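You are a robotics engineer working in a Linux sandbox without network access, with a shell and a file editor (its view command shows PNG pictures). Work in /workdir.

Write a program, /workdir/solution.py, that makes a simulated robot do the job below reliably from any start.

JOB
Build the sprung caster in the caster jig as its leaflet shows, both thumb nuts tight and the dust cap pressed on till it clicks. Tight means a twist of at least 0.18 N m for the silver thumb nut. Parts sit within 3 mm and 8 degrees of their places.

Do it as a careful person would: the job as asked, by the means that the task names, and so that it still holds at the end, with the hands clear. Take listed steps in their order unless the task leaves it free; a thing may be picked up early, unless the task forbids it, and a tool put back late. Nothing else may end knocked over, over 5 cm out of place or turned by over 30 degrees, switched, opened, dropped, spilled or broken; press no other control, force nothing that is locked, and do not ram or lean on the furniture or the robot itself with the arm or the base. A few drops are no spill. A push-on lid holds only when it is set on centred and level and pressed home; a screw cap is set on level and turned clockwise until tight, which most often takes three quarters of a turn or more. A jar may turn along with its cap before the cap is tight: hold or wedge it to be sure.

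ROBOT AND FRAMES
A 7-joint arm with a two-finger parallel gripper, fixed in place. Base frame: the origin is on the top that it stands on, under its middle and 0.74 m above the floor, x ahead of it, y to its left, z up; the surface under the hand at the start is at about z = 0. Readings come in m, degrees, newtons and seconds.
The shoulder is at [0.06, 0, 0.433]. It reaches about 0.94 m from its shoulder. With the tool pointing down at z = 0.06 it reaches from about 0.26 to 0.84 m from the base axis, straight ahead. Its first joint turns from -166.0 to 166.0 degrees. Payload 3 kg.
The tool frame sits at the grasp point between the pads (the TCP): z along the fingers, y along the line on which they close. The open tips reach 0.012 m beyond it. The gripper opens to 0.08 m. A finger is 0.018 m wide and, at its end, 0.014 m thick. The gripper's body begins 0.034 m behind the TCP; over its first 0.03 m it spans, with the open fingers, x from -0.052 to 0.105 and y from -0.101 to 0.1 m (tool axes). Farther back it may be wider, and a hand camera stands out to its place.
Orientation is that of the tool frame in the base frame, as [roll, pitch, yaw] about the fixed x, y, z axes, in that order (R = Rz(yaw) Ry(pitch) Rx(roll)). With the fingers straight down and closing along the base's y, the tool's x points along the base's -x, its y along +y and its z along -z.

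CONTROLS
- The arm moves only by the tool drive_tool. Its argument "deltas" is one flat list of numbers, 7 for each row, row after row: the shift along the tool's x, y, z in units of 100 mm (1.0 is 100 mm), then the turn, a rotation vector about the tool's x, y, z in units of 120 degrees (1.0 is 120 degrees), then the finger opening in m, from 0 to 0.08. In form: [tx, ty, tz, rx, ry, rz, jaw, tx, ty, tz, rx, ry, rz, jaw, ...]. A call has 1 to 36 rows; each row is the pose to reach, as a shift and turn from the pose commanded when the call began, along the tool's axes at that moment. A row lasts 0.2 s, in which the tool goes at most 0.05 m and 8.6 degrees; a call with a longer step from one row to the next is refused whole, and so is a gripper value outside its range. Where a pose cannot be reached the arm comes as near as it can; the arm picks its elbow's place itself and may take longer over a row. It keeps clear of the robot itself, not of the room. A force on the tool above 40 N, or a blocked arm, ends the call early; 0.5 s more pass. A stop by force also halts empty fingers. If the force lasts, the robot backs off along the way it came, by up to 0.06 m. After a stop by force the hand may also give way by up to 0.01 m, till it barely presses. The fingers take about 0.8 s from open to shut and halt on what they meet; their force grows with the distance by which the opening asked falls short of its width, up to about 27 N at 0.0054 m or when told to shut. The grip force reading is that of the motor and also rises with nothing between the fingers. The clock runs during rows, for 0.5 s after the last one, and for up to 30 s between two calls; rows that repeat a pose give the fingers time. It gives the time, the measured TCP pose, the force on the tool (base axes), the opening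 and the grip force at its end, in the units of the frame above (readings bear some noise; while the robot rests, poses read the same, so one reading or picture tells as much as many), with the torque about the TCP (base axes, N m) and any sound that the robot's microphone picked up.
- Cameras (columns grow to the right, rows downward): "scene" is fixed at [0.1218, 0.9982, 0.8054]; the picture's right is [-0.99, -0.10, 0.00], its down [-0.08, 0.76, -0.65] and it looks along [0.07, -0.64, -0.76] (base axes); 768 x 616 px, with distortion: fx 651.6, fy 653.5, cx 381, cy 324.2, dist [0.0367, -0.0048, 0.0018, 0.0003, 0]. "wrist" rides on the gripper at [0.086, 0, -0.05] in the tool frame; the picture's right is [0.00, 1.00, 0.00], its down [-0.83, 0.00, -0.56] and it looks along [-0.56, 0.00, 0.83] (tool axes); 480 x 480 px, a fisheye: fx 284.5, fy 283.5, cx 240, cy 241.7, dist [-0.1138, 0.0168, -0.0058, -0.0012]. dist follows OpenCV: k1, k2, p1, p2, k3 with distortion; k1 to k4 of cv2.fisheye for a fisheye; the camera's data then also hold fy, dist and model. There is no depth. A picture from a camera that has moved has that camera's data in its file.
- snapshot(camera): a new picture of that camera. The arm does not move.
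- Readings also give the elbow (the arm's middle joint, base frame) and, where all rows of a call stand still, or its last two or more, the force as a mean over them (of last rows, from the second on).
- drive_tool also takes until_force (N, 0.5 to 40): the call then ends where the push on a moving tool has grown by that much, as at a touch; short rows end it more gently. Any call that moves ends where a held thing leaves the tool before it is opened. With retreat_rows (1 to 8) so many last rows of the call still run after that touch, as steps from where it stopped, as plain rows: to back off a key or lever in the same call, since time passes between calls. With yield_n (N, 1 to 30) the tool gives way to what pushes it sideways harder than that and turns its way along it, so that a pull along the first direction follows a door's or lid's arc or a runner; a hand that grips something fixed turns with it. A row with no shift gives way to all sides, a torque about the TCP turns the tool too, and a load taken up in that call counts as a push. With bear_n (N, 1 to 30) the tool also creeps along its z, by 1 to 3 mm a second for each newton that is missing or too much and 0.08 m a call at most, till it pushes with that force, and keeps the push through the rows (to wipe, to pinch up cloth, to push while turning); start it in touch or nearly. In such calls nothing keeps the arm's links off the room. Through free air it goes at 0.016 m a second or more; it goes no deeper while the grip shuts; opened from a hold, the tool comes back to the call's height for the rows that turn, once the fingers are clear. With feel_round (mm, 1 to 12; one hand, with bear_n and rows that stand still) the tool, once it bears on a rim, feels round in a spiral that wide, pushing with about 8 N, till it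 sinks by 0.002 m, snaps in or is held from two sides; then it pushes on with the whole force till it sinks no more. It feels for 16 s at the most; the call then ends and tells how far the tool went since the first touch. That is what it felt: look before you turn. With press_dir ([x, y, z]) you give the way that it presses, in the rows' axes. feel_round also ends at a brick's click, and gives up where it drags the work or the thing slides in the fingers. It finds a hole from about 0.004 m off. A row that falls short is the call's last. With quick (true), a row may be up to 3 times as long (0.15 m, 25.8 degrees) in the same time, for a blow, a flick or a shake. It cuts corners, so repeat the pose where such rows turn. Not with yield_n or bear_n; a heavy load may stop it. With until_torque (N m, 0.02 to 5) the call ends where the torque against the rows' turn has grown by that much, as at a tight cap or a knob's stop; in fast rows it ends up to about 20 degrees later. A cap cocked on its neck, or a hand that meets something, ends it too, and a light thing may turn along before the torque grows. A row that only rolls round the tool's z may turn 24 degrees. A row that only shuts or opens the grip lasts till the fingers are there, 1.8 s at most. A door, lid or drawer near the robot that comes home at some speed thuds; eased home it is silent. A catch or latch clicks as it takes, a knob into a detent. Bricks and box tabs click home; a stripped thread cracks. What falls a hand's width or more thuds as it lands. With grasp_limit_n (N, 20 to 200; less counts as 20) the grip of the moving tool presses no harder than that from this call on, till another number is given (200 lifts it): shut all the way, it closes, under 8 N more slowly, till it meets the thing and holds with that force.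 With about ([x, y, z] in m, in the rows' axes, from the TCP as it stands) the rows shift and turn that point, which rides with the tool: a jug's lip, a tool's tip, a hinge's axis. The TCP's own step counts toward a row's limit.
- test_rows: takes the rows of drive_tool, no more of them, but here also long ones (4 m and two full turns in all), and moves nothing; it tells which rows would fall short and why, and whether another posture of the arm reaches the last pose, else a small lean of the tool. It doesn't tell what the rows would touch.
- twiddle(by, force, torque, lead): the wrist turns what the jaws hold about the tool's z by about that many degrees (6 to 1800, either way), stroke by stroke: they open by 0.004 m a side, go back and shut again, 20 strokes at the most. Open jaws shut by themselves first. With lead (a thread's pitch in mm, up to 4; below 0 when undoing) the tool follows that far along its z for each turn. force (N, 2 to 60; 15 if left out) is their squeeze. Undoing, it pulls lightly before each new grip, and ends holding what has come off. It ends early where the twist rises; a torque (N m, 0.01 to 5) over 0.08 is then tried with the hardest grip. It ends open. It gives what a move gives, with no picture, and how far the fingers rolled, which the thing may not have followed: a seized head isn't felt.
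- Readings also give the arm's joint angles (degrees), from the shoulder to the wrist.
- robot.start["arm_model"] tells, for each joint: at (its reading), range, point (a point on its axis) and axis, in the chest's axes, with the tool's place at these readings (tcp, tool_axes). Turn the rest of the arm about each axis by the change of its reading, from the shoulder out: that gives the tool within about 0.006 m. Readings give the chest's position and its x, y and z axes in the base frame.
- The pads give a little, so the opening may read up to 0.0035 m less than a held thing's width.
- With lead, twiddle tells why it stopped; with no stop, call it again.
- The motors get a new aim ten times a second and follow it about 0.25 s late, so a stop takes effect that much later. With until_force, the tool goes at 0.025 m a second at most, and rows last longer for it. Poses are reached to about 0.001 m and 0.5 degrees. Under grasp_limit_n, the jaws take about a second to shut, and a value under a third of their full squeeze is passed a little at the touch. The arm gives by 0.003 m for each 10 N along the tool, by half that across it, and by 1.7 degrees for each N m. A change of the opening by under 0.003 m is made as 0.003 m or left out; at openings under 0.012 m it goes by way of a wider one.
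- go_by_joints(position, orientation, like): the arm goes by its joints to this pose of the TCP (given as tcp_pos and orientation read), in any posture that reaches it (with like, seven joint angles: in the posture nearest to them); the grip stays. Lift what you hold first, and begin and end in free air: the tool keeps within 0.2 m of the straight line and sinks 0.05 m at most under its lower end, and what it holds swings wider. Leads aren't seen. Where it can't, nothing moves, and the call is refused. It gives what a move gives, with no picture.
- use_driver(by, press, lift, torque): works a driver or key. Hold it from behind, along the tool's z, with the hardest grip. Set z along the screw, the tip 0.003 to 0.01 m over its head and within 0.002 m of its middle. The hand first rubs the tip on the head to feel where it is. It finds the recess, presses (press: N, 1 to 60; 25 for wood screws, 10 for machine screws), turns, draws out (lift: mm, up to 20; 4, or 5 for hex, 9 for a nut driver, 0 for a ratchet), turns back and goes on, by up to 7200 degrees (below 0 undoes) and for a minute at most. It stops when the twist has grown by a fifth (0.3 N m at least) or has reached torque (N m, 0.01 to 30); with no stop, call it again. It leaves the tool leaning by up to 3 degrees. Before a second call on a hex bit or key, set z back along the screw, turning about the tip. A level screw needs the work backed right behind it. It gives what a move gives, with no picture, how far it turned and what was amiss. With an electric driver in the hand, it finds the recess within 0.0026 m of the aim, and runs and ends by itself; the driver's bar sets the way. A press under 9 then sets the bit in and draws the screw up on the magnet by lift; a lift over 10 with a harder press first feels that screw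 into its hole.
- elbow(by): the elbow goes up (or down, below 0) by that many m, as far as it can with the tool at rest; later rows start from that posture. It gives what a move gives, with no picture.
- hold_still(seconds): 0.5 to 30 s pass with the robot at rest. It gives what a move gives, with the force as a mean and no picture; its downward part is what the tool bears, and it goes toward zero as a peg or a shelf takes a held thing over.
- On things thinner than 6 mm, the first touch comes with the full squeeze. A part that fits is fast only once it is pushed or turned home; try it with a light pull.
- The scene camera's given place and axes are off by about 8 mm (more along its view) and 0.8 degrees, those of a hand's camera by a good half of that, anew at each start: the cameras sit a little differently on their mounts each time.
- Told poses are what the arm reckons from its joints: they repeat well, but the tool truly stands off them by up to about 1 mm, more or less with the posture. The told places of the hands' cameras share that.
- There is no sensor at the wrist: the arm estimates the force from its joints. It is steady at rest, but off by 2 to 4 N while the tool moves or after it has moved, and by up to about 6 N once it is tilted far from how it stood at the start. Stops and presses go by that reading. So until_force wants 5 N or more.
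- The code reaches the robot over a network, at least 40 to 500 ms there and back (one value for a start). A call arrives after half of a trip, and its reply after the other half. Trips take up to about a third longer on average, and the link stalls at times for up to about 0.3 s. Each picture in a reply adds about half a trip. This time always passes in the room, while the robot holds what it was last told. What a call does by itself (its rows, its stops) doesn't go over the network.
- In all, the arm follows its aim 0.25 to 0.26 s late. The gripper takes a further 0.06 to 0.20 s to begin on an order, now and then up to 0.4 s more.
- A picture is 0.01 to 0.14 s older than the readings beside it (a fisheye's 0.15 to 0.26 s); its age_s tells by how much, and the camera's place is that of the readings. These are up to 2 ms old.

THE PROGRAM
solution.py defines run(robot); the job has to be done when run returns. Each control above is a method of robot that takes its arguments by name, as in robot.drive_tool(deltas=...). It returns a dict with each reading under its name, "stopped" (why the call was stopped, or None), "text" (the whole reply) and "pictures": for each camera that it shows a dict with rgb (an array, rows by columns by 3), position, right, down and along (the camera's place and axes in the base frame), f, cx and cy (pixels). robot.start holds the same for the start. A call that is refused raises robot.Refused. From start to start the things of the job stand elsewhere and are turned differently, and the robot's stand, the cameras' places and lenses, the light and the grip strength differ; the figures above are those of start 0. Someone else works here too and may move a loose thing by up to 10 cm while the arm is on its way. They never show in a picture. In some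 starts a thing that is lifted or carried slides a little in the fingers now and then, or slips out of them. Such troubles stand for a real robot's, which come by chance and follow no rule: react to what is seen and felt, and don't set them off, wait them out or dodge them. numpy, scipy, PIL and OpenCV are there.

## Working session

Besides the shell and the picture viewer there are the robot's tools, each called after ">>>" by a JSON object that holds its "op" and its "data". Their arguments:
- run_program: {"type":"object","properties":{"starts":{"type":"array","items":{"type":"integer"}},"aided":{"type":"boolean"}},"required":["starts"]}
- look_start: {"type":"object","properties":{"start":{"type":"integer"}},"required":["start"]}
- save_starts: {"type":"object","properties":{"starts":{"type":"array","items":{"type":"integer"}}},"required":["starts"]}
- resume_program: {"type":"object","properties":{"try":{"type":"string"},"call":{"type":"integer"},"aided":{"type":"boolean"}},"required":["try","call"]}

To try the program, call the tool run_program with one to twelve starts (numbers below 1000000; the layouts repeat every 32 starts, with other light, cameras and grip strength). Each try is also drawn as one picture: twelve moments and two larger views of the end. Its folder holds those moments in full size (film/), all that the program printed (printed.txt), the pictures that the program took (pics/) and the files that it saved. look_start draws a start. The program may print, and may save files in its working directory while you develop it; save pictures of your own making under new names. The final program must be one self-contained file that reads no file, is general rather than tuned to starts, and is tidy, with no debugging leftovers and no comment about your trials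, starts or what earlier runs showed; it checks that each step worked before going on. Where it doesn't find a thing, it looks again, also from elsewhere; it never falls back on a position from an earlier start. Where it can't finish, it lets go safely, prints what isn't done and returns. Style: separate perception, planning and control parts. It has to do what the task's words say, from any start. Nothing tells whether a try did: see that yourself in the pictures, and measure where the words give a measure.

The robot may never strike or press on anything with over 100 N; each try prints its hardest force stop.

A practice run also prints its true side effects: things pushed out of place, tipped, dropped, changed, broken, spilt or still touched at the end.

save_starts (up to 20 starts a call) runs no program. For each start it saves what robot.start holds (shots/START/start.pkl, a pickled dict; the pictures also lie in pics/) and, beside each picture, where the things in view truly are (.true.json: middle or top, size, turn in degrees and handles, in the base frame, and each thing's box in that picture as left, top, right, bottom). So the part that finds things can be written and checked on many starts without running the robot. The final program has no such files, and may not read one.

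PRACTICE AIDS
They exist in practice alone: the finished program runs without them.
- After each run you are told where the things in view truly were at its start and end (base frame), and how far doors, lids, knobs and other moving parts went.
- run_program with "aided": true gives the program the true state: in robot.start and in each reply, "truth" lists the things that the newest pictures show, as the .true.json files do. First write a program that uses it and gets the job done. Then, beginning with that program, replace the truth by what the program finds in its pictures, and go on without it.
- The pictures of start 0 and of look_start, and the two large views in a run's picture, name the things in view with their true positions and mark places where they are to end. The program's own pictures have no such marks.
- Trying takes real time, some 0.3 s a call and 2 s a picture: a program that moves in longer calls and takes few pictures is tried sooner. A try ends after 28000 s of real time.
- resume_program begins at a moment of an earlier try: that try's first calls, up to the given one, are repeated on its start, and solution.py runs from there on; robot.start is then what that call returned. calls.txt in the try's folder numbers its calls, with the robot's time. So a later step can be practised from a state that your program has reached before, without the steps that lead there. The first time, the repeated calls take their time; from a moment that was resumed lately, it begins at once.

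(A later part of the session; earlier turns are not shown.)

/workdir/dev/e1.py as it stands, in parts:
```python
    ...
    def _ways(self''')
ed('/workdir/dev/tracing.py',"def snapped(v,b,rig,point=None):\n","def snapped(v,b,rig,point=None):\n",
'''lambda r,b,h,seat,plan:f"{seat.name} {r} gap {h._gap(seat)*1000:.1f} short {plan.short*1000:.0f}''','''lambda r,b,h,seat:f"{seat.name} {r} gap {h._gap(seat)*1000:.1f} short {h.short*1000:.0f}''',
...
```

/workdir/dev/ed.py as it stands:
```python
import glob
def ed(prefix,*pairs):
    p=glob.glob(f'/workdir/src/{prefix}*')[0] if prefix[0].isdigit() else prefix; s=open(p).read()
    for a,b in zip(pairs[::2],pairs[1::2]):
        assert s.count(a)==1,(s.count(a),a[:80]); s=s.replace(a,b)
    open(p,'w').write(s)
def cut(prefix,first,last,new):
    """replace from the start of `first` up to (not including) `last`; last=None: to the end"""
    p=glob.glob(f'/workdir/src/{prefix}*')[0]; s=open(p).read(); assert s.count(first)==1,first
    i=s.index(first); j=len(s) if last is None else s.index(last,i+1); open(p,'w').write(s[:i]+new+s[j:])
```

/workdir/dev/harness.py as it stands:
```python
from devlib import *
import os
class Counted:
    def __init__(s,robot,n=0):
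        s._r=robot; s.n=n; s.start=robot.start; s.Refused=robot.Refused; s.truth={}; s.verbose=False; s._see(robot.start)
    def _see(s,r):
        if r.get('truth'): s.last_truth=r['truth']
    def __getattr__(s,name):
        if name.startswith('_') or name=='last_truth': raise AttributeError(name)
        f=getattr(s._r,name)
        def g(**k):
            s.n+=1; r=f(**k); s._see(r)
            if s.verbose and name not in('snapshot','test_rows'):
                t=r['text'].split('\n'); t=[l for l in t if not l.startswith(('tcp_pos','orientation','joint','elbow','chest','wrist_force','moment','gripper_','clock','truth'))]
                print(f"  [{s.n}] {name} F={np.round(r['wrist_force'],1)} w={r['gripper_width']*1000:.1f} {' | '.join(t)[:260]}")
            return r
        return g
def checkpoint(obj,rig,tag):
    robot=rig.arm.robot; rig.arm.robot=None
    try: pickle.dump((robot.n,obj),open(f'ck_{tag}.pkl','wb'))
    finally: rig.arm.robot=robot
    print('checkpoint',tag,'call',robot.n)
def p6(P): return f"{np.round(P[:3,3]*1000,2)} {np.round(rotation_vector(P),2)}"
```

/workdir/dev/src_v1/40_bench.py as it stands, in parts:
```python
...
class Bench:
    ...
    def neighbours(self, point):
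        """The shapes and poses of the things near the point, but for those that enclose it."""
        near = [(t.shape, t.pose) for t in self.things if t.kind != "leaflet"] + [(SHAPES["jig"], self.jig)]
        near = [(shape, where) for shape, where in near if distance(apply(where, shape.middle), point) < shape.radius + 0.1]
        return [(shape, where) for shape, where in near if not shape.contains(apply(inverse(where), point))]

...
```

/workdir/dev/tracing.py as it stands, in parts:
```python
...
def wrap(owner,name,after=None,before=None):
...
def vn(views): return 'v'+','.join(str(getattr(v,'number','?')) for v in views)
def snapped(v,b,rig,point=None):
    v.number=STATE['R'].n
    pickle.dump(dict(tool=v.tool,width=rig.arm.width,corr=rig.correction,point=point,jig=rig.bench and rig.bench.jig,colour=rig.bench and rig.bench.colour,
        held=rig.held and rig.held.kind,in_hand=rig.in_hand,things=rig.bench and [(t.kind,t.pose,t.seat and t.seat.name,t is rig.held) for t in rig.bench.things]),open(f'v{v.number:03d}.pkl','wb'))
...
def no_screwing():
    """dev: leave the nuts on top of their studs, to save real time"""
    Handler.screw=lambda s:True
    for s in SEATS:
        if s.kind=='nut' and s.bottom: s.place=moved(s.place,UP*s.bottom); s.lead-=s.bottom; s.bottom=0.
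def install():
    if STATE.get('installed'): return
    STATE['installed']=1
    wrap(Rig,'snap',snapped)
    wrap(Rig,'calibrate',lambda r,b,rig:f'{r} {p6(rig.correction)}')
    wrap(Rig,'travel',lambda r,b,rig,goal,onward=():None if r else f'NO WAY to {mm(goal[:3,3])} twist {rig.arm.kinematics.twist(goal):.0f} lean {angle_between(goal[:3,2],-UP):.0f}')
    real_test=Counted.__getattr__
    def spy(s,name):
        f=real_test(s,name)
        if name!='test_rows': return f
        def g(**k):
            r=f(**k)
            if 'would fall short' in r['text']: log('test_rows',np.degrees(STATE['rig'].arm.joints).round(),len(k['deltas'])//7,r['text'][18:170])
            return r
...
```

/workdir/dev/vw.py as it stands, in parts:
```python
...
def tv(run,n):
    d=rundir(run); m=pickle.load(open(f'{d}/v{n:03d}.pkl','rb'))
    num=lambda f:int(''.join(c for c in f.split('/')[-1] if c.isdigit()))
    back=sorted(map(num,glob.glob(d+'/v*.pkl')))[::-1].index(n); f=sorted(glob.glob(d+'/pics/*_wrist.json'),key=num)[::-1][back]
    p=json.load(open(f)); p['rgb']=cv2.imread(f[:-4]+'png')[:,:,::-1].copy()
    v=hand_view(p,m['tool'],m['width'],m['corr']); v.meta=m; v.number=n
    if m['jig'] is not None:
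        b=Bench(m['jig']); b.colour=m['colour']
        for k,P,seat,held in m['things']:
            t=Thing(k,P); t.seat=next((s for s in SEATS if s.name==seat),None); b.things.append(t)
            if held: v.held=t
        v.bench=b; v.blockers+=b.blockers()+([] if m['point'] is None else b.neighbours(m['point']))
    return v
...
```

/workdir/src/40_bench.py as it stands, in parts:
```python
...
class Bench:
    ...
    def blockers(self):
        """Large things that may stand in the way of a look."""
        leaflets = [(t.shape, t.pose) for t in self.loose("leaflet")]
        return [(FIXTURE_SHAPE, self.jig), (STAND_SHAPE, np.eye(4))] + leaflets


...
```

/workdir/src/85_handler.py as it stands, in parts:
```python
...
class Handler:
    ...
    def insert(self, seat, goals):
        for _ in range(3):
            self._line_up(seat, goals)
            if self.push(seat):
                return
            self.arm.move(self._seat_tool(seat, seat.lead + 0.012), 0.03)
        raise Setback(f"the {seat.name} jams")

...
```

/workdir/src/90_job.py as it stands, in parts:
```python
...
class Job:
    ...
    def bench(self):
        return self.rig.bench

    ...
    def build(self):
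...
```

```bash
cd /workdir/dev; python - <<'E'
from ed import *
ed('/workdir/dev/vw.py',"v.bench=b; v.blockers+=b.blockers()+([] if m['point'] is None else b.neighbours(m['point']))","v.bench=b; v.blockers+=b.blockers()")
ed('/workdir/dev/tracing.py',"def snapped(v,b,rig,point=None):\n    v.number=STATE['R'].n\n","def snapped(v,b,rig):\n    v.number=STATE['R'].n; point=STATE.pop('point',None)\n",
"    wrap(Rig,'snap',snapped)\n","    wrap(Rig,'snap',snapped)\n    wrap(Rig,'look',None,lambda rig,point,*a,**k:STATE.update(point=point))\n")
E
cat > /workdir/dev/build.py <<'E'
"""python build.py [dev|noscrew|final]: write /workdir/solution.py"""
import glob,sys
mode=sys.argv[1]
if mode=='final':
    text=open('/workdir/dev/header.txt').read()+''.join(open(f).read() for f in sorted(glob.glob('/workdir/src/*.py')))
else:
    text="import sys\nsys.path.insert(0,'/workdir/dev')\nfrom tracing import *\n"+("no_screwing()\n" if mode=='noscrew' else "")+"run=traced_run\n"
open('/workdir/solution.py','w').write(text)
E
cat > /workdir/dev/header.txt <<'E'
"""Builds the sprung caster in the caster jig, in the order of its leaflet.

Perception lays shapes of the jig, the boards and the parts on the edges in the cameras' pictures.
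Planning chooses grips, routes and places to look from over a height map of the bench.
Control takes each part to its seat, feels it home and looks at the result before it goes on.
"""

E
python build.py noscrew; cat devlib.py; python -c "import tracing; print('ok')"
```

```text
from lib import *
KINDS={'studded fork leg':'studded leg','plain fork leg':'plain leg','gold axle spacer':'spacer','blue-sealed bearing':'bearing','black crush tube':'tube','yellow urethane wheel':'wheel','green bumper':'bumper','fork crown':'crown','stem barrel':'barrel','silver thumb nut':'nut','black dust cap':'cap','caster leaflet':'leaflet','narrow caster kitting board':'narrow board','wide caster kitting board':'wide board'}
def truth_things(T):
    out=[]
    for t in T:
        k=KINDS.get(t['name']);c=np.array(t['centre']);Y=turn('z',t['yaw'])
        if k=='tube': b=pose(c*[1,1,0])@Y@shift(-.062,.08);out.append(Thing('wide board',b));out+=[Thing(n,b@p) for n,p in KIT['wide board']]
        if k=='plain leg': b=pose(c*[1,1,0])@Y@shift(0,.069);out.append(Thing('narrow board',b));out+=[Thing(n,b@p) for n,p in KIT['narrow board']]
        if k=='studded leg': out.append(Thing(k,pose(c)@Y@shift(-.0322,-.0052,-.0315)))
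        if k in('wheel','bumper','nut'): out.append(Thing(k,pose(c)))
        if k=='leaflet': out.append(Thing(k,pose(c*[1,1,0])@Y))
    return out
def save_view(v,name,**extra):
    d=dict(v.__dict__); d['_slopes']=d['_edge_maps']=None; d['blockers']=[]; d.update(extra); pickle.dump(d,open(name+'.vw','wb'))
def load_view(f):
    v=View.__new__(View); v.__dict__.update(pickle.load(open(f,'rb'))); v._edge_maps=None
    if v.fisheye: v.blockers=[(block_shape(finger_blocks(getattr(v,'opening',0.08)-0.001)),v.tool)]
    return v
def start_rig(robot):
    rig=Rig(robot);sc=View(robot.start['pictures']['scene'])
    J,_=find_jig(sc,pose(sc.at_height(sc.centre,0)),0.35,180)
    p=sc.at_height(sc.project(apply(J,[0,0,.028])),.028)
    rig.bench=Bench(shift(*p[:2])@turn('z',heading(J[:3,0])))
    return rig
def pic_view(f,corr=np.eye(4),opening=0.08):
    d=json.load(open(f+'.json')); d['rgb']=cv2.imread(f+'.png')[:,:,::-1].copy()
    v=View(d); tool=v.told@inverse(MOUNT0)
    return hand_view(d,tool,opening,corr)
ok
```

>>> {"op": "run_program", "data": {"starts": [138,145]}}

```text
start 138: the program ran to its end; ended at 1101 s after 760 calls; force stops 0; side effects: none; picture: runs/038_start138/film.png
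truly, at the start (base frame, m): studded fork leg middle [0.446, 0.293, 0.032], turned -78.0 degrees; plain fork leg middle [0.316, -0.051, 0.021], turned -122.0 degrees; gold axle spacer middle [0.678, 0.404, 0.022], turned -123.0 degrees; blue-sealed bearing middle [0.737, 0.366, 0.022], turned -123.0 degrees; gold axle spacer middle [0.648, 0.358, 0.022], turned -123.0 degrees; blue-sealed bearing middle [0.707, 0.32, 0.022], turned -123.0 degrees; black crush tube middle [0.534, 0.328, 0.023], turned -123.0 degrees; yellow urethane wheel middle [0.589, 0.115, 0.015], turned 1.0 degrees; green bumper middle [0.485, 0.004, 0.02], turned 164.0 degrees; fork crown middle [0.376, -0.085, 0.03], turned 79.0 degrees; stem barrel middle [0.467, -0.082, 0.026], turned -137.0 degrees; silver thumb nut middle [0.716, 0.163, 0.008], turned -154.0 degrees; silver thumb nut middle [0.252, 0.119, 0.008], turned 91.0 degrees; black dust cap middle [0.435, -0.132, 0.026], turned 64.0 degrees; caster leaflet middle [0.707, -0.118, 0.133], turned -136.0 degrees; narrow caster kitting board middle [0.375, -0.088, 0.012], turned -122.0 degrees
truly, at the end (base frame, m): studded fork leg middle [0.478, 0.151, 0.06], turned -135.0 degrees; plain fork leg middle [0.478, 0.151, 0.077], turned -135.0 degrees; yellow urethane wheel middle [0.496, 0.178, 0.054], turned 29.0 degrees; green bumper middle [0.441, 0.137, 0.054], turned 137.0 degrees; fork crown middle [0.439, 0.096, 0.054], turned -134.0 degrees; stem barrel middle [0.421, 0.079, 0.054], turned -47.0 degrees; silver thumb nut middle [0.465, 0.121, 0.096], turned -158.0 degrees; silver thumb nut middle [0.496, 0.178, 0.096], turned 93.0 degrees; black dust cap middle [0.435, -0.132, 0.026], turned 59.0 degrees; wide caster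 kitting board middle [0.635, 0.337, 0.012], turned -123.0 degrees
bumper: the bumper jams
bumper: the bumper jams
bumper: the bumper jams
barrel: the barrel doesn't show in its seat
barrel: no barrel can be found
barrel: no barrel can be found
barrel: no barrel can be found
", line 20, in g
    b=before(*a,**k) if before else None
      ~~~~~~^^^^^^^^
  File "/workdir/dev/tracing.py", line 84, in budget
    if STATE['searches']>3: raise RuntimeError('too many searches')
                            ^^^^^^^^^^^^^^^^^^^^^^^^^^^^^^^^^^^^^^^
RuntimeError: too many searches

real 1481s cpu 128s

start 145: the program ran to its end; ended at 1274 s after 738 calls; force stops 0; side effects: none; picture: runs/038_start145/film.png
truly, at the start (base frame, m): studded fork leg middle [0.161, 0.763, 0.042], turned -81.0 degrees; plain fork leg middle [0.212, 0.091, 0.021], turned -81.0 degrees; gold axle spacer middle [0.247, 0.726, 0.022], turned -92.0 degrees; blue-sealed bearing middle [0.317, 0.724, 0.022], turned -92.0 degrees; gold axle spacer middle [0.245, 0.671, 0.022], turned -92.0 degrees; blue-sealed bearing middle [0.315, 0.669, 0.022], turned -92.0 degrees; black crush tube middle [0.161, 0.587, 0.023], turned -92.0 degrees; yellow urethane wheel middle [0.115, 0.324, 0.015], turned 154.0 degrees; green bumper middle [0.166, 0.437, 0.02], turned 161.0 degrees; fork crown middle [0.279, 0.105, 0.03], turned 121.0 degrees; stem barrel middle [0.345, 0.167, 0.026], turned -95.0 degrees; silver thumb nut middle [0.403, 0.758, 0.008], turned 102.0 degrees; silver thumb nut middle [0.433, 0.365, 0.008], turned -60.0 degrees; black dust cap middle [0.355, 0.109, 0.026], turned 105.0 degrees; wide caster kitting board middle [0.244, 0.646, 0.012], turned -92.0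 degrees
truly, at the end (base frame, m): studded fork leg middle [0.281, 0.395, 0.06], turned -90.0 degrees; plain fork leg middle [0.281, 0.395, 0.077], turned -90.0 degrees; yellow urethane wheel middle [0.275, 0.426, 0.054], turned 111.0 degrees; green bumper middle [0.266, 0.358, 0.054], turned 35.0 degrees; fork crown middle [0.293, 0.328, 0.054], turned -83.0 degrees; stem barrel middle [0.293, 0.304, 0.054], turned -178.0 degrees; silver thumb nut middle [0.293, 0.365, 0.096], turned -24.0 degrees; silver thumb nut middle [0.275, 0.427, 0.096], turned -46.0 degrees; black dust cap middle [0.294, 0.277, 0.054], turned 0.0 degrees
dust cap: the dust cap doesn't show in its seat
dust cap: no cap can be found
dust cap: no cap can be found
dust cap: no cap can be found
", line 20, in g
    b=before(*a,**k) if before else None
      ~~~~~~^^^^^^^^
  File "/workdir/dev/tracing.py", line 84, in budget
    if STATE['searches']>3: raise RuntimeError('too many searches')
                            ^^^^^^^^^^^^^^^^^^^^^^^^^^^^^^^^^^^^^^^
RuntimeError: too many searches

real 1736s cpu 136s
```

```bash
cd /workdir/dev; W=200 ./lg 038_start138 'calibrate' 200
```

```text
[24 t23] calibrate True [1.55 1.33 6.26] [-0.07 0.18 0.19] (35s)
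[45 t57] sightings studded leg [(0.77, [446.0, 294.0, 32.0])] 
[45 t57] sightings wheel [(0.89, [589.0, 115.0, 15.0])] 
[45 t57] sightings bumper [(0.87, [485.0, 4.0, 19.0])] 
[45 t57] sightings nut [(0.74, [253.0, 120.0, 8.0]), (0.68, [717.0, 164.0, 8.0]), (0.62, [497.0, -198.0, 13.0]), (0.46, [430.0, -139.0, 21.0])] 
[45 t57] take_stock v27,30,33,36,39,42,45 leaflet [697. -105.4 131.6]; wide board [635.3 336.9 11.5]; narrow board [374.7 -87.6 11.5]; studded leg [446.5 294. 31.5]; wheel [588.7 115.4 15.]; bumper [4
[45 t57] ===== studded leg real 102 cpu 27
[51 t85] inspect studded leg v48,51 d[-0. -0.7 -0.] r[0. 0. -0.] at [446.5 293.3 31.5] steady True s0.77 (26s)
[54 t91] track studded leg v48,51,54 True d[0.3 -0.1 -0.7] r[-0.1 0.3 -0.1] s0.75 
[57 t95] track studded leg v48,51,54,57 True d[0.1 -0.1 -0.] r[0. 0.1 -0.] s0.71 
[59 t98] track_in_hand v59 d[0.1 -0.1 0.] r[-0. 0.1 0.] s0.69 
[59 t98] grasp studded leg True style (((31.0, 9.0, 42), 196.2), 0, 0) w72.0 twist -9 lean 0 (16s)
[64 t103] _look_at_load v64 d[0.2 0.5 0.2] r[0.1 -0. -0.] s0.68 
[68 t111] push studded leg True gap -0.1 short 0 twist -48 F[-0.4 0.7 3.3] (8s)
[72 t115] gap_in_seat studded leg v72 gap 0.1 d[-0.1 0.8 0.1] r[0.2 0. 0.5] s0.79 
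[72 t115] ===== lower spacer real 171 cpu 33
[75 t119] track_board wide board v75 True d[-0.1 0.8 -0.] r[0. 0. -0.1] 
[75 t119] track spacer v75 True d[0.5 -0.3 -0.] r[-0. -0.1 0.] s0.78 
[75 t119] inspect spacer v75 d[0.5 0.5 -0.] r[-0. -0.1 -0.1] at [649.4 358.4 22.] steady True s0.77 
[78 t123] track spacer v75,78 True d[-0. -0.1 -0.6] r[0. -0.1 0.2] s0.84 
[81 t127] track spacer v75,78,81 True d[0.1 0.2 -0.4] r[-0. 0. -0.] s0.74 
[83 t129] track_in_hand v83 d[-0.1 -0.3 -0.] r[-0.1 0. -0.] s0.80 
[83 t129] grasp spacer True style ('across', 0, 8) w13.8 twist 18 lean 0 (15s)
[88 t135] _look_at_load v88 d[-0. 0.5 0.3] r[0. 0.8 -0.] s0.84 
[88 t135] track_assembly v88 d[-0.2 0.4 -0.] r[-0. -0. 0.1] s0.70 
[92 t146] push lower spacer True gap 11.9 short 13 twist -37 F[0. 0.8 0.3] (13s)
[96 t150] gap_in_seat lower spacer v96 gap -0.5 d[-0.1 -0. -0.5] r[-0. -0. -0.1] s0.63 
[96 t150] ===== lower bearing real 226 cpu 36
[99 t154] track_board wide board v99 True d[0.1 0.1 -0.] r[0. 0. -0.1] 
[99 t154] track bearing v99 True d[0.2 0.1 -0.] r[0. -0. 0.1] s0.88 
[99 t154] inspect bearing v99 d[0.3 0.1 -0.] r[0. -0. 0.] at [707.9 320.6 21.5] steady True s0.88 
[102 t159] track bearing v99,102 True d[0.3 -0.1 -1.] r[-0. 0.1 0.1] s0.67 
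[105 t164] track bearing v99,102,105 True d[0. 0. -0.1] r[0. 0.1 0.6] s0.78 
[107 t165] track_in_hand v107 d[-0.6 -1.1 -0.] r[0. -0. -0.1] s0.76 
[107 t165] grasp bearing True style ('across', 0, 8) w20.5 twist 64 lean 0 (15s)
[112 t173] _look_at_load v112 d[-0. 1.4 -0.1] r[0.1 0.4 -0.] s0.70 
[112 t173] track_assembly v112 d[-0.5 0.1 -0.] r[-0. 0. 0.] s0.67 
[116 t184] push lower bearing True gap 4.7 short 5 twist -37 F[1.2 -0.5 0.7] (17s)
[120 t187] gap_in_seat lower bearing v120 gap -0.8 d[-0.2 -0.2 -0.8] r[-0. -0. 0.1] s0.69 
[120 t187] ===== crush tube real 286 cpu 39
[123 t190] track_board wide board v123 True d[0.1 -0.5 -0.] r[-0. 0. 0.3] 
[123 t190] track tube v123 True d[0.2 -0. -0.1] r[-0. -0. -0.] s0.75 
[123 t190] inspect tube v123 d[0.3 -1.1 -0.1] r[-0. -0. 0.3] at [534.8 328.5 22.9] steady True s0.67 
[126 t195] track tube v123,126 True d[0. -0.1 -0.8] r[0. -0.1 -0.2] s0.76 
[129 t199] track tube v123,126,129 True d[0.1 -0. 0.1] r[-0.1 0.1 -0.3] s0.83 
[131 t201] track_in_hand v131 d[0. -0.9 0.] r[-0. 0. -0.] s0.82 
[131 t201] grasp tube True style ('across', 0, 9) w12.0 twist 22 lean 0 (16s)
[136 t206] _look_at_load v136 d[-0. 0.3 -0.1] r[-0. 0.8 -0.] s0.83 
[136 t206] track_assembly v136 d[0.2 -0.4 -0.] r[-0. 0. -0.1] s0.68 
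[140 t217] push crush tube True gap -0.5 short 0 twist 24 F[-0.6 0.6 3.9] (14s)
[144 t221] gap_in_seat crush tube v144 gap -0.3 d[-0.1 0.1 -0.3] r[0. -0. -0.] s0.61 
[144 t221] ===== wheel real 342 cpu 41
[150 t227] inspect wheel v147,150 d[0.1 0.1 -0.] r[-0. 0. 0.4] at [588.8 115.5 15.] steady True s0.76 (10s)
[153 t232] track wheel v147,150,153 True d[0.4 -0.3 -0.8] r[-0.1 -0. 0.2] s0.74 
[156 t237] track wheel v147,150,153,156 True d[0. -0.1 -0.2] r[-0.2 0.5 1.] s0.59 
[158 t239] track_in_hand v158 d[0.2 -0.3 -0.] r[-0.5 0.3 0.1] s0.56 
[158 t239] grasp wheel True style ('across', 0, 5) w57.5 twist 3 lean 0 (13s)
[163 t244] _look_at_load v163 d[-0.7 -0.3 1.1] r[0.1 -0.1 -0.] s0.59 
[163 t244] track_assembly v163 d[-0.1 -0.4 -0.] r[-0. 0. -0.2] s0.69 
[167 t256] push wheel True gap -1.7 short 0 twist 22 F[1.1 0.8 -0.6] (14s)
[171 t260] gap_in_seat wheel v171 gap -0.7 d[-0.3 -0.3 -0.7] r[-0.1 0.2 0.2] s0.67 
[171 t260] ===== upper bearing real 398 cpu 46
[174 t264] track_board wide board v174 True d[0. 0. -0.] r[-0. 0. -0.3] 
[174 t264] track bearing v174 True d[0.2 0.2 0.1] r[0. -0. 0.1] s0.71 
[174 t264] inspect bearing v174 d[0.3 -0.2 0.1] r[0. -0. -0.2] at [738. 366.3 21.6] steady True s0.7 
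[177 t266] track bearing v174,177 True d[-0.1 0.2 -0.6] r[-0. 0. -0.1] s0.67 
[180 t270] track bearing v174,177,180 True d[0.2 0.1 -0.3] r[0.2 0. 0.4] s0.73 
[182 t272] track_in_hand v182 d[-0.1 -0.6 -0.] r[-0. -0. 0.] s0.74 
[182 t272] grasp bearing True style ('across', 0, 10) w20.5 twist 20 lean 0 (12s)
[187 t278] _look_at_load v187 d[0. 0.1 0.1] r[0. -0.2 0.] s0.71 
[187 t278] track_assembly v187 d[0.1 -0. 0.] r[0. -0. -0.1] s0.65 
[191 t287] push upper bearing True gap 8.6 short 9 twist 23 F[0.1 0.9 -0.2] (10s)
[195 t291] gap_in_seat upper bearing v195 gap -0.8 d[-0. -0.2 -0.8] r[0. -0. -0.] s0.68 
[195 t291] ===== upper spacer real 442 cpu 48
[198 t295] track_board wide board v198 True d[-0.1 -0.2 -0.] r[-0. 0. 0.2] 
[198 t295] track spacer v198 True d[0.1 0.2 0.] r[0. -0. -0.] s0.90 
[198 t295] inspect spacer v198 d[-0.2 0.1 0.] r[0. -0. 0.2] at [678.9 404.4 22.] steady True s0.89 
[201 t298] track spacer v198,201 True d[0.1 -0. -0.6] r[0.1 -0.1 -0.1] s0.80 
[204 t302] track spacer v198,201,204 True d[0. 0. -0.] r[-0. 0. -0.3] s0.77 
[206 t304] track_in_hand v206 d[-0.2 -0.4 -0.] r[-0. 0. -0.] s0.79 
[206 t304] grasp spacer True style ('across', 0, 8) w13.8 twist 27 lean 0 (12s)
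[211 t310] _look_at_load v211 d[-0. -0.1 0.2] r[0. 0.3 -0.] s0.86 
[211 t310] track_assembly v211 d[-0.2 0. 0.] r[-0. 0. -0.] s0.70 
[215 t318] push upper spacer True gap 3.6 short 4 twist 23 F[1.6 1.1 0.5] (11s)
[219 t322] gap_in_seat upper spacer v219 gap -0.5 d[-0.2 0. -0.5] r[-0. -0. 0.] s0.64 
[219 t322] ===== crown real 487 cpu 50
[222 t325] track_board narrow board v222 True d[0.5 0.3 -0.] r[-0. 0. 0.1] 
[222 t325] track crown v222 True d[0.2 0.3 -0.5] r[-0.3 0.2 -0.4] s0.80 
[222 t325] inspect crown v222 d[0.7 0.6 -0.5] r[-0.3 0.2 -0.3] at [377. -84.4 29.5] steady True s0.76 
[225 t328] track crown v222,225 True d[0. -0. -0.1] r[-0.1 0.1 0.] s0.68 
[228 t332] track crown v222,225,228 True d[0. -0.1 0.1] r[0.1 -0. 0.] s0.48 
[230 t334] track_in_hand v230 d[0.2 -0.5 0.] r[-0.1 -0.2 -0.4] s0.57 
[230 t334] grasp crown True style (((22, 0, 28), 270), 0, 5) w29.8 twist 70 lean 0 (12s)
[235 t340] _look_at_load v235 d[-0.1 0. -0.1] r[-0.1 0.3 0.1] s0.51 
[235 t340] track_assembly v235 d[0. 0.4 -0.] r[-0. 0. 0.8] s0.65 
[239 t352] drive force@8 F[0. 1.2 -2.1] w29.6 {'until_force': 8.0}  
[239 t352] push crown True gap 0.5 short 0 twist 30 F[0. 1.2 -2.1] (17s)
[243 t356] gap_in_seat crown v243 gap -0.1 d[0.4 -0.4 -0.1] r[-0.1 0.2 -0.2] s0.72 
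[243 t356] ===== bumper real 537 cpu 52
[249 t361] inspect bumper v246,249 d[0.8 -0.3 -1.3] r[-1.4 1.4 178.5] at [486.2 4. 18.] tilt 1 steady False s0.79 (9s)
[252 t365] track bumper v246,249,252 True d[0.3 -0.1 -0.5] r[0. -0.9 3.6] s0.89 
[255 t370] track bumper v246,249,252,255 True d[-0.2 0. 0.3] r[0.1 -0. 2.4] s0.55 
[257 t372] track_in_hand v257 d[-0.8 0.3 -0.] r[-0. -0. -0.2] s0.54 
[257 t372] grasp bumper True style ('across', 0, 2) w21.2 twist -11 lean 2 (12s)
[262 t377] _look_at_load v262 d[0. 0.3 -0.4] r[-0. 0.7 -0.] s0.55 
[262 t377] track_assembly v262 d[0.3 -0.3 0.1] r[0. -0.1 -0.7] s0.61 
[264 t381] drive force@6 F[0.5 0.9 0.8] w21.2 {'until_force': 8.0}  
[264 t381] push bumper False gap 46.1 short 0 twist -66 F[0.5 0.9 0.8] 
[268 t383] _look_at_load v268 d[0. -0.2 -0.] r[-0.1 0. -0.] s0.56 
[268 t383] track_assembly v268 d[-0.4 -0.1 0.1] r[0. -0.1 0.2] s0.64 
[270 t387] drive force@6 F[0.5 0.6 1.5] w21.2 {'until_force': 8.0}  
[270 t387] push bumper False gap 45.9 short 0 twist -66 F[0.5 0.6 1.5] 
[274 t390] _look_at_load v274 d[0. 0. -0.] r[-0. 0.2 -0.] s0.53 
[274 t390] track_assembly v274 d[0.1 -0.1 0.1] r[0.1 -0.1 0.1] s0.61 
[276 t393] drive force@6 F[-0.1 0.2 0.8] w21.2 {'until_force': 8.0}  
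[276 t393] push bumper False gap 46.2 short 0 twist -66 F[-0.1 0.2 0.8] 
[280 t399] _look_at_load v280 d[-0. -0.6 -0.2] r[0.1 0. -0.] s0.57 
[282 t404] drive stopped in row 10: the force on the tool changed by as much as was ask F[0.3 0.8 1.6] w21.1 {'until_force': 6}  
[285 t408] park done (17s)
[291 t413] inspect bumper v288,291 d[0.2 -1.3 1.] r[-0.4 0.1 -166.1] at [336.8 290.9 19.3] steady True s0.7 (9s)
[294 t418] track bumper v288,291,294 True d[0.1 0.1 -0.9] r[0.5 -0.1 2.9] s0.81 
[297 t423] track bumper v288,291,294,297 True d[0. 0.1 -0.1] r[0.3 -0.1 -3.] s0.59 
[299 t425] track_in_hand v299 d[-0.5 -0.6 -0.] r[0.3 -0. 0.4] s0.56 
[299 t425] grasp bumper True style ('across', 0, 6) w21.3 twist 32 lean 0 (12s)
[304 t432] _look_at_load v304 d[0. 0.7 0.5] r[0.1 -2. 0.] s0.65 
[304 t432] track_assembly v304 d[-0. -0.4 0.1] r[0. -0.1 -0.4] s0.62 
[306 t436] drive force@5 F[-0.8 1. 0.7] w21.3 {'until_force': 8.0}  
[306 t436] push bumper False gap 46.0 short 0 twist -62 F[-0.8 1. 0.7] 
[310 t438] _look_at_load v310 d[0.1 0.3 -0.3] r[0. -0.5 0.] s0.53 
[310 t438] track_assembly v310 d[-0.2 0.6 0.1] r[0. -0. 0.6] s0.62 
[313 t446] drive stopped in row 15: the force on the tool changed by as much as was ask F[0.4 -0.3 0.9] w21.3 {'until_force': 8.0}  (12s)
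[313 t446] push bumper False gap 15.9 short 0 twist -60 F[0.4 -0.3 0.9] (18s)
[317 t450] _look_at_load v317 d[-0. 0.4 -0.6] r[0. -0.7 0.] s0.62 
[317 t450] track_assembly v317 d[0.3 0.2 0.1] r[0.1 -0. -0.5] s0.64 
[319 t454] drive force@6 F[0. 1. 0.6] w21.3 {'until_force': 8.0}  
[319 t454] push bumper False gap 47.1 short 0 twist -61 F[0. 1. 0.6] 
[323 t459] _look_at_load v323 d[-0. -1.2 -0.2] r[0. 0.5 0.] s0.58 
[325 t464] drive stopped in row 10: the force on the tool changed by as much as was ask F[0.5 0.8 1.5] w21.3 {'until_force': 6}  
[328 t468] park done (15s)
[334 t474] inspect bumper v331,334 d[-0.1 -1. 0.1] r[0.2 0.3 -130.2] at [337.3 291.3 19.3] steady True s0.74 
[337 t478] track bumper v331,334,337 True d[-0. 0.1 -1.1] r[0.4 0. 4.1] s0.80 
[340 t482] track bumper v331,334,337,340 True d[-0. 0. 0.] r[0.3 -0. -2.8] s0.56 
[342 t484] track_in_hand v342 d[-0.7 -0.5 -0.] r[0.3 -0.1 0.5] s0.55 
[342 t484] grasp bumper True style ('across', 0, 6) w21.2 twist 32 lean 0 (12s)
[347 t492] _look_at_load v347 d[0. 0.8 0.2] r[-0. -2.2 0.] s0.59 
[347 t492] track_assembly v347 d[-0.2 0.2 0.] r[0. -0. 0.1] s0.63 
[349 t495] drive force@3 F[1.1 3.1 1.5] w21.1 {'until_force': 8.0}  
[349 t495] push bumper False gap 46.4 short 0 twist -62 F[1.1 3.1 1.5] 
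[353 t497] _look_at_load v353 d[0.1 0.1 0.] r[-0. -0.5 0.] s0.51 
[353 t497] track_assembly v353 d[-0. -0.2 0.] r[0. -0. -0.1] s0.65 
[355 t500] drive force@3 F[0.9 1. 0.8] w21.1 {'until_force': 8.0}  
[355 t500] push bumper False gap 46.2 short 0 twist -62 F[0.9 1. 0.8] 
[359 t503] _look_at_load v359 d[0.1 0. -0.1] r[-0. -0.1 0.] s0.52 
[359 t503] track_assembly v359 d[0. -0.2 0.1] r[0. -0. -0.1] s0.63 
[361 t507] drive force@6 F[0. 0.6 1.1] w21.1 {'until_force': 8.0}  
[361 t507] push bumper False gap 46.3 short 0 twist -62 F[0. 0.6 1.1] 
[365 t512] _look_at_load v365 d[0. -0.8 -0.2] r[-0.1 0.1 0.] s0.55 
[367 t517] drive stopped in row 10: the force on the tool changed by as much as was ask F[0.6 -0.1 1.3] w21.1 {'until_force': 6}  
[370 t521] park done (16s)
[376 t527] inspect bumper v373,376 d[-0.1 -1.5 0.3] r[0.2 -0.2 -56.3] at [336.7 291. 19.3] steady True s0.77 
[379 t532] track bumper v373,376,379 True d[0.1 0.1 -0.8] r[0.3 -0.1 3.8] s0.80 
[382 t536] track bumper v373,376,379,382 True d[0. 0. 0.] r[0.3 -0.1 -3.1] s0.61 
[384 t538] track_in_hand v384 d[-0.4 -0.5 -0.] r[0.2 -0.1 0.4] s0.56 
[384 t538] grasp bumper True style ('across', 0, 6) w21.1 twist 32 lean 0 (11s)
[389 t546] _look_at_load v389 d[-0. 0.7 0.4] r[-0. -2.3 0.] s0.61 
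[389 t546] track_assembly v389 d[0.1 0.2 0.] r[0. -0. 0.1] s0.64 
[393 t557] push bumper True gap -0.8 short 0 twist -61 F[0.1 -0.3 2.2] (33s)
[397 t561] gap_in_seat bumper v397 gap -0.6 d[0.3 0.4 -0.5] r[-0.2 -0.1 -0.6] s0.61 
[397 t561] ===== plain leg real 869 cpu 71
[400 t564] track_board narrow board v400 True d[-0.1 -0.2 -0.] r[-0. 0. -0.1] 
[400 t564] track plain leg v400 True d[-0. -0. -0.1] r[-0.1 -0.2 -0.1] s0.94 
[400 t564] inspect plain leg v400 d[-0. -0. -0.1] r[-0.1 -0.2 -0.2] at [317.7 -50.2 20.9] steady True s0.93 
[403 t569] track plain leg v400,403 True d[-0.1 -0.1 -0.9] r[-0.2 0. -0.1] s0.87 
[406 t573] track plain leg v400,403,406 True d[0. -0. 0.] r[-0. 0.1 0.1] s0.77 
[408 t575] track_in_hand v408 d[0.2 -0.4 -0.] r[-0.1 -0. -0.3] s0.79 
[408 t575] grasp plain leg True style (((33.0, 3.2, 3), 275.5), 0, 6) w47.8 twist 74 lean 0 (13s)
[413 t581] _look_at_load v413 d[0.1 0.1 0.2] r[0.1 0. 0.] s0.71 
[413 t581] track_assembly v413 d[-0.5 0.4 -0.] r[-0.1 -0. 0.5] s0.47 
[417 t589] push plain leg True gap -0.7 short 0 twist 31 F[0.5 1.1 3.9] (18s)
[421 t593] gap_in_seat plain leg v421 gap -0.6 d[0.3 -0.1 -0.6] r[-0.4 0.2 0.1] s0.82 
[421 t593] ===== axle nut real 919 cpu 73
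[428 t606] inspect nut v424,428 d[0.9 1.3 -1.9] r[9.6 4.6 -120.4] at [254.1 121.3 6.1] tilt 9 steady False s0.53 (15s)
[431 t612] track nut v424,428,431 True d[-0.5 -0.8 0.5] r[-4.2 4. 0.2] s0.63 
[434 t616] track nut v424,428,431,434 True d[-0.1 -0.4 -0.] r[-1.7 0.6 0.3] s0.65 
[436 t618] track_in_hand v436 d[0. -0.4 -0.] r[0. 0.1 0.1] s0.70 
[436 t618] grasp nut True style ('corner', -1, 10) w24.8 twist 8 lean 7 (11s)
[441 t623] _look_at_load v441 d[0.1 -0. 0.8] r[-0. 0.2 -0.] s0.66 
[446 t632] park done (12s)
[453 t639] inspect nut v449,453 d[-0.6 -0.3 0.4] r[2.5 1. 0.2] at [335.5 292.3 6.5] tilt 3 steady False s0.6 (10s)
[456 t644] track nut v449,453,456 True d[0.4 -0.3 0.5] r[-0.7 -0.5 0.1] s0.68 
[459 t648] track nut v449,453,456,459 True d[0.2 -0.2 0.1] r[-0.9 -0.4 1.6] s0.63 
[461 t650] track_in_hand v461 d[0.1 -0.8 -0.] r[-0.1 0.1 0.1] s0.62 
[461 t650] grasp nut True style ('across', 0, 5) w25.2 twist 35 lean 2 (12s)
[466 t655] _look_at_load v466 d[0. 0.5 -0.1] r[0. 0.5 -0.] s0.58 
[466 t655] track_assembly v466 d[-0. 0. -0.1] r[-0. 0. -0.3] s0.53 
[469 t661] push axle nut True gap 0.0 short 0 twist 21 F[3.6 0.6 5.5] (14s)
[473 t665] gap_in_seat axle nut v473 gap 0.9 d[0.3 -0.5 0.9] r[0. 0. 0.3] s0.82 
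[473 t665] ===== pivot nut real 1015 cpu 79
[479 t672] inspect nut v476,479 d[0.6 -0.4 -0.] r[0. -0. -0.2] at [717.4 163.4 8.] steady True s0.59 
[482 t677] track nut v476,479,482 True d[-0.2 0.1 -0.8] r[0.2 -0. 0.6] s0.55 
```

```bash
cd /workdir/dev; W=200 ./lg 038_start138 '===== pivot nut' 40; echo; W=200 ./lg 038_start145 'calibrate' 300 | grep -v -e '\] track ' -e track_in_hand -e track_board | head -120
```

```text
[473 t665] ===== pivot nut real 1015 cpu 79
[479 t672] inspect nut v476,479 d[0.6 -0.4 -0.] r[0. -0. -0.2] at [717.4 163.4 8.] steady True s0.59 
[482 t677] track nut v476,479,482 True d[-0.2 0.1 -0.8] r[0.2 -0. 0.6] s0.55 
[485 t681] track nut v476,479,482,485 True d[0.1 0.1 -0.4] r[0.1 -0.1 1.3] s0.57 
[487 t683] track_in_hand v487 d[0.3 -0.7 -0.] r[-0. -0. 0.1] s0.57 
[487 t683] grasp nut True style ('across', 0, 5) w25.1 twist 32 lean 0 (11s)
[492 t689] _look_at_load v492 d[-0. 0.3 -0.5] r[0. -0.7 -0.] s0.55 
[492 t689] track_assembly v492 d[0.3 -0.2 -0.] r[-0. 0. 0.1] s0.55 
[494 t693] drive force@9 F[3.4 -0.2 1.5] w25.0 {'until_force': 8.0}  
[494 t693] push pivot nut True gap 1.1 short 0 twist 27 F[3.4 -0.2 1.5] 
[498 t697] gap_in_seat pivot nut v498 gap 0.5 d[0.1 -0.5 0.5] r[0.1 -0. -0.1] s0.69 
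[498 t697] ===== barrel real 1054 cpu 82
[501 t700] track_board narrow board v501 True d[-0.1 0.4 -0.] r[-0. 0. 0.] 
[501 t700] track barrel v501 True d[0.5 -0.6 0.] r[0.1 -0. 1.1] s0.61 
[501 t700] inspect barrel v501 d[0.4 -0.1 0.] r[0.1 -0. 1.1] at [467.8 -82.3 25.6] tilt 90 steady True s0.61 
[504 t702] track barrel v501,504 True d[-0.1 0.2 -0.1] r[-0.4 0.3 -1.1] s0.69 
[507 t707] track barrel v501,504,507 True d[-0. -0.1 0.1] r[-0.6 0.4 -0.1] s0.61 
[509 t708] track_in_hand v509 d[-0.4 -0.4 -0.] r[-0. 0.2 0.1] s0.58 
[509 t708] grasp barrel True style ('across', 80, 6) w30.9 twist 69 lean 10 (10s)
[514 t714] _look_at_load v514 d[0.1 -0. 0.3] r[-0. 0.3 -0.1] s0.50 
[514 t714] track_assembly v514 d[1.6 -1. -0.] r[-0. 0. -0.9] s0.55 
[518 t726] push barrel True gap 1.4 short 0 twist 32 F[-4.4 -5.9 4.8] (48s)
[522 t730] gap_in_seat barrel v522 gap 0.2 d[-0.5 0.2 -0.1] r[-0. -0. -0.1] s0.42 
[525 t735] gap_in_seat barrel v522,525 gap 1.3 d[-1.4 -0.5 0.1] r[0.5 0.4 -0.3] s0.41 
[528 t739] gap_in_seat barrel v522,525,528 gap 0.6 d[-0.9 0. 0.2] r[-0.1 -0.1 -0.2] s0.32 
[540 t753] sightings barrel  
[607 t859] search barrel (111s)
[617 t876] sightings barrel  
[683 t978] search barrel (106s)
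[693 t995] sightings barrel  
[759 t1094] search barrel (117s)
[760 t1101] Traceback (most recent call last):
 File "/workdir/dev/tracing.py", line 95, in traced_run
 try: lib.run(STATE['R'])
 File "/workdir/src/90_job.py", line 148, in run
 job.build()
 File "/workdir/src/90_job.py", line 128, in build
 self.fill(seat)
 File "/workdir/dev/tracing.py", line 22, in g
 try: r=f(*a,**k)

[23 t27] calibrate True [3.21 -4.36 7.71] [-0.27 0.05 0.79] (37s)
[44 t62] sightings studded leg [(0.76, [162.0, 764.0, 40.0])] 
[44 t62] sightings wheel [(0.9, [116.0, 324.0, 15.0])] 
[44 t62] sightings bumper [(0.91, [166.0, 436.0, 19.0])] 
[44 t62] sightings nut [(0.71, [434.0, 365.0, 8.0]), (0.56, [405.0, 758.0, 8.0]), (0.37, [383.0, 183.0, 21.0])] 
[44 t62] take_stock v26,29,33,37,41,44 leaflet [621.2 307.7 131.6]; wide board [245.1 646.3 11.5]; narrow board [280.5 102.4 11.5]; studded leg [162.3 763.5 39.6]; wheel [115.6 324.1 15.]; bumper [166
[44 t62] ===== studded leg real 101 cpu 26
[50 t91] inspect studded leg v47,50 d[-0.3 -0.4 1.8] r[0.2 -0.2 0.2] at [161.9 763.2 41.3] tilt 14 steady False s0.74 (25s)
[58 t104] grasp studded leg True style (((64.9, 5.0, 38), 282.5), -10, 0) w34.4 twist 28 lean 6 (19s)
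[63 t112] _look_at_load v63 d[-0. 0.4 -0.3] r[-0.2 -0. 0.] s0.72 
[67 t121] drive stopped in row 10: the force on the tool changed by as much as was ask F[0.2 1.3 0.1] w34.4 {'until_force': 8.0}  
[67 t121] push studded leg True gap -0.1 short 0 twist 43 F[0.2 1.3 0.1] (12s)
[71 t126] gap_in_seat studded leg v71 gap 0.3 d[0.5 0.1 0.3] r[0.1 -0. -0.1] s0.76 
[71 t126] ===== lower spacer real 183 cpu 30
[74 t130] inspect spacer v74 d[-0.5 -0.3 0.] r[-0. 0.1 0.1] at [245.6 671. 22.] steady True s0.88 
[82 t142] grasp spacer True style ('across', 0, 8) w14.0 twist 30 lean 0 (15s)
[87 t149] _look_at_load v87 d[-0. 0. -0.6] r[0. 0.2 -0.] s0.83 
[87 t149] track_assembly v87 d[-0.5 0.6 0.] r[0. -0. 0.1] s0.68 
[91 t161] push lower spacer True gap 11.6 short 13 twist -32 F[0.7 0.7 2.1] (14s)
[95 t166] gap_in_seat lower spacer v95 gap -0.6 d[-0. -0.2 -0.6] r[0. -0. 0.] s0.64 
[95 t166] ===== lower bearing real 240 cpu 33
[98 t170] inspect bearing v98 d[0.5 0.6 -0.] r[0.1 -0.1 -0.1] at [316. 668.7 21.5] steady True s0.83 
[106 t183] grasp bearing True style ('across', 0, 8) w20.6 twist 21 lean 0 (15s)
[111 t190] _look_at_load v111 d[-0. -0. -0.1] r[0. -0.3 0.] s0.73 
[111 t190] track_assembly v111 d[-0.3 -0.2 0.] r[0. 0. 0.2] s0.67 
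[115 t203] push lower bearing True gap 4.3 short 5 twist 26 F[1.2 1.8 2.5] (17s)
[119 t208] gap_in_seat lower bearing v119 gap -1.2 d[0.7 -0.2 -1.2] r[0. 0. 0.] s0.71 
[119 t208] ===== crush tube real 304 cpu 36
[122 t212] inspect tube v122 d[0.4 -0.5 -0.] r[0.1 0. 0.1] at [162.6 587.2 23.] steady True s0.7 
[130 t224] grasp tube True style ('across', 0, 9) w12.0 twist 25 lean 0 (16s)
[135 t230] _look_at_load v135 d[-0. 0.1 -0.4] r[-0. 0.7 0.] s0.82 
[135 t230] track_assembly v135 d[0.3 -1. 0.] r[0.1 0. -0.2] s0.65 
[139 t242] push crush tube True gap -0.7 short 0 twist 28 F[1.1 -0.8 4.9] (17s)
[143 t247] gap_in_seat crush tube v143 gap -0.1 d[-0.2 0. -0.1] r[0. -0. 0.] s0.62 
[143 t247] ===== wheel real 367 cpu 39
[149 t257] inspect wheel v146,149 d[0.6 -0.2 -0.] r[0. -0. -0.4] at [116.2 323.8 15.] steady True s0.78 (12s)
[157 t271] grasp wheel True style ('across', 0, 5) w56.8 twist 54 lean 0 (15s)
[162 t278] _look_at_load v162 d[0. 0. -0.5] r[0.2 0.2 -0.] s0.55 
[162 t278] track_assembly v162 d[-0.7 0.3 0.] r[0. 0. 0.7] s0.61 
[166 t291] push wheel True gap -0.9 short 0 twist 27 F[1.5 0.9 4.1] (15s)
[170 t295] gap_in_seat wheel v170 gap -0.7 d[0.6 -0.4 -0.7] r[-0.2 0. -0.2] s0.68 
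[170 t295] ===== upper bearing real 431 cpu 43
[173 t300] inspect bearing v173 d[-0.5 -0.2 0.1] r[0.1 -0. -0.] at [317.7 723.1 21.6] steady True s0.68 
[181 t311] grasp bearing True style ('across', 0, 10) w20.4 twist 18 lean 0 (12s)
[186 t318] _look_at_load v186 d[-0. -0.4 -0.3] r[-0. -0.3 0.] s0.70 
[186 t318] track_assembly v186 d[-0. 0.3 0.] r[0. 0. -0.1] s0.64 
[190 t328] push upper bearing True gap 9.3 short 9 twist 27 F[0.2 0.1 1.4] (14s)
[194 t333] gap_in_seat upper bearing v194 gap -1.1 d[0.6 -0.2 -1.1] r[0. 0. -0.] s0.65 
[194 t333] ===== upper spacer real 482 cpu 46
[197 t337] inspect spacer v197 d[-0.4 0.4 -0.] r[0.1 0. 0.3] at [247.3 726.3 22.] steady True s0.79 
[205 t349] grasp spacer True style ('across', 0, 8) w13.8 twist 19 lean 0 (12s)
[210 t356] _look_at_load v210 d[-0. 0. -0.3] r[0. 0.6 -0.] s0.80 
[210 t356] track_assembly v210 d[0.4 -0.6 0.] r[0. -0. -0.1] s0.66 
[214 t366] push upper spacer True gap 3.8 short 4 twist 28 F[0.1 3.7 3.6] (19s)
[218 t371] gap_in_seat upper spacer v218 gap -0.7 d[0.2 -0.1 -0.7] r[0. -0. -0.] s0.61 
[218 t371] ===== crown real 543 cpu 48
[221 t375] inspect crown v221 d[-0.1 -0.5 -0.4] r[-0.1 -0.1 -0.3] at [279.9 104.9 29.6] steady True s0.71 
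[229 t386] grasp crown True style (((22, 0, 28), 270), 30, 5) w29.8 twist 69 lean 30 (14s)
[234 t394] _look_at_load v234 d[0.2 0.7 0.4] r[0. -0.2 0.1] s0.77 
[236 t400] drive stopped in row 10: the force on the tool changed by as much as was ask F[0.9 -0.2 -1.2] w29.8 {'until_force': 6}  
[239 t404] park done (20s)
[245 t411] inspect crown v242,245 d[-0. 0.2 0.5] r[-0. 0.2 -0.2] at [54.2 349.9 20.] steady True s0.67 (9s)
[253 t425] grasp crown True style (((22, 0, 28), 270), 0, 5) w29.8 twist 29 lean 0 (14s)
[258 t432] _look_at_load v258 d[-0.1 0.1 -0.4] r[0. 0.4 0.1] s0.46 
[258 t432] track_assembly v258 d[0.2 0.4 0.] r[-0. 0. 0.1] s0.66 
[262 t445] drive stopped in row 10: the force on the tool changed by as much as was ask F[-0.7 -0.3 -0.7] w29.8 {'until_force': 8.0}  
[262 t445] push crown True gap 0.3 short 0 twist 35 F[-0.7 -0.3 -0.7] (22s)
[266 t450] gap_in_seat crown v266 gap 0.8 d[-0.7 1. 0.8] r[-0.2 0. 0.3] s0.67 
[266 t450] ===== bumper real 650 cpu 54
[272 t458] inspect bumper v269,272 d[0.2 -0.2 -0.] r[-0. 0. 171.7] at [166.7 436.3 19.3] steady True s0.68 (9s)
[280 t471] grasp bumper True style ('across', 0, 2) w21.4 twist 46 lean 1 (13s)
[285 t480] _look_at_load v285 d[-1.1 0.3 -0.8] r[-0.1 0.3 -0.] s0.63 
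[285 t480] track_assembly v285 d[-0.7 1.1 0.1] r[0.1 -0. 0.] s0.63 
[289 t492] push bumper True gap 3.6 short 4 twist -64 F[0.4 1. 2.2] (18s)
[293 t496] gap_in_seat bumper v293 gap 2.0 d[-0.4 0.8 2.] r[-0.1 0.1 0.2] s0.59 
[293 t496] ===== plain leg real 711 cpu 58
[296 t501] inspect plain leg v296 d[-0.5 -0.2 -0.] r[0. -0. -0.1] at [212.2 91.4 21.] steady True s0.87 
[305 t526] haul narrow board True w12 plan [72.6 72.6 0.] d[62.1 34. 0.] r[0. -0. 21.1] (24s)
[308 t529] _make_way done (31s)
[312 t535] inspect plain leg v312 d[-0.6 -0.4 -0.2] r[0. -0. 0.2] at [281.2 112.1 20.8] steady True s0.96 
[320 t550] grasp plain leg True style (((33.0, 3.2, 3), 275.5), 0, 6) w48.2 twist 96 lean 0 (16s)
[325 t557] _look_at_load v325 d[0.1 -0.1 0.5] r[0.1 0.1 0.] s0.72 
[325 t557] track_assembly v325 d[0.1 -0.6 -0.] r[-0. 0. 0.5] s0.52 
[329 t567] drive stopped in row 10: the force on the tool changed by as much as was ask F[1.2 0.3 3.1] w48.0 {'until_force': 8.0}  
[329 t567] push plain leg True gap -0.7 short 0 twist 35 F[1.2 0.3 3.1] (17s)
[333 t572] gap_in_seat plain leg v333 gap -0.0 d[0.3 0.4 -0.] r[-0.3 -0.2 0.2] s0.83 
[342 t599] haul narrow board True w12 plan [-68.3 -67.1 -0.] d[-58.1 -33.5 0.] r[-0. 0. -18.5] (24s)
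[345 t601] ===== axle nut real 831 cpu 67
[351 t610] inspect nut v348,351 d[-0.2 -0.5 -0.] r[-0. -0. -0.8] at [433.9 364.5 8.] steady True s0.46 (9s)
[359 t622] grasp nut True style ('across', 0, 5) w25.2 twist 31 lean 0 (12s)
[364 t629] _look_at_load v364 d[0. -0. -0.1] r[0. -0.6 0.] s0.61 
[364 t629] track_assembly v364 d[-0.2 0.3 -0.] r[0. 0. 0.] s0.62 
[367 t635] push axle nut True gap 0.2 short 0 twist 27 F[-0.2 -1.8 6.7] (21s)
[371 t640] gap_in_seat axle nut v371 gap -0.4 d[-0.4 -0.3 -0.4] r[0.1 0. 0.2] s0.84 
[371 t640] ===== pivot nut real 894 cpu 71
[378 t656] inspect nut v374,378 d[-1.4 -0.2 0.] r[-0. 0. 118.7] at [403.9 757.4 8.] steady True s0.6 (15s)
[386 t676] grasp nut True style rough w25.4 twist 119 lean 38 (16s)
[391 t684] _look_at_load v391 d[0. 0.1 0.2] r[0. -1.1 0.] s0.64 
[396 t694] park done (15s)
[396 t694] _make_way done (37s)
[403 t703] inspect nut v400,403 d[0.8 0.4 0.2] r[-0.1 0.3 -86.7] at [82.8 393.7 8.] steady True s0.55 (10s)
[411 t716] grasp nut True style ('across', 0, 5) w25.2 twist 19 lean 0 (13s)
[416 t723] _look_at_load v416 d[0. -0.1 -0.6] r[0.1 -1. -0.] s0.68 
[416 t723] track_assembly v416 d[-0.5 -1.5 -0.] r[-0. -0. 0.2] s0.60 
[418 t728] drive force@7 F[0.7 1. 1.9] w25.2 {'until_force': 8.0}  
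[418 t728] push pivot nut True gap 0.7 short 0 twist 19 F[0.7 1. 1.9] 
[422 t732] gap_in_seat pivot nut v422 gap 1.3 d[0.4 -0.1 1.3] r[0. 0. -0.2] s0.71 
[422 t732] ===== barrel real 999 cpu 80
[425 t736] inspect barrel v425 d[-0.5 -0.1 0.1] r[0. 0. 1.3] at [343.2 170.3 25.7] tilt 90 steady True s0.59 
[433 t747] grasp barrel True style ('across', 80, 6) w31.0 twist 72 lean 10 (11s)
[438 t753] _look_at_load v438 d[0.1 -0.2 0.9] r[-0. 0.7 -0.] s0.48 
[438 t753] track_assembly v438 d[2.4 -1.2 -0.] r[0. 0. -1.4] s0.60 
[442 t766] push barrel True gap -3.2 short 0 twist 38 F[1.2 -4.9 -3.2] (50s)
[446 t772] gap_in_seat barrel v446 gap -0.8 d[-0.7 0.8 0.1] r[0.1 -0.2 -0.1] s0.60 
[446 t772] ===== dust cap real 1087 cpu 83
[449 t775] inspect cap v449 d[0.7 0.6 0.] r[-0.1 -0. 0.3] at [356.2 113.4 25.6] tilt 90 steady True s0.8 
[457 t786] grasp cap True style ('across', 90, 3) w30.6 twist 83 lean 0 (9s)
[462 t792] _look_at_load v462 d[0.9 -0.1 -0.] r[0. 12.1 -0.] s0.77 
[462 t792] track_assembly v462 d[2.9 -1. 0.] r[0. 0. -1.8] s0.60 
[464 t797] drive force@9 F[0.4 -3.3 1.4] w30.4 {'until_force': 8.0}  
```

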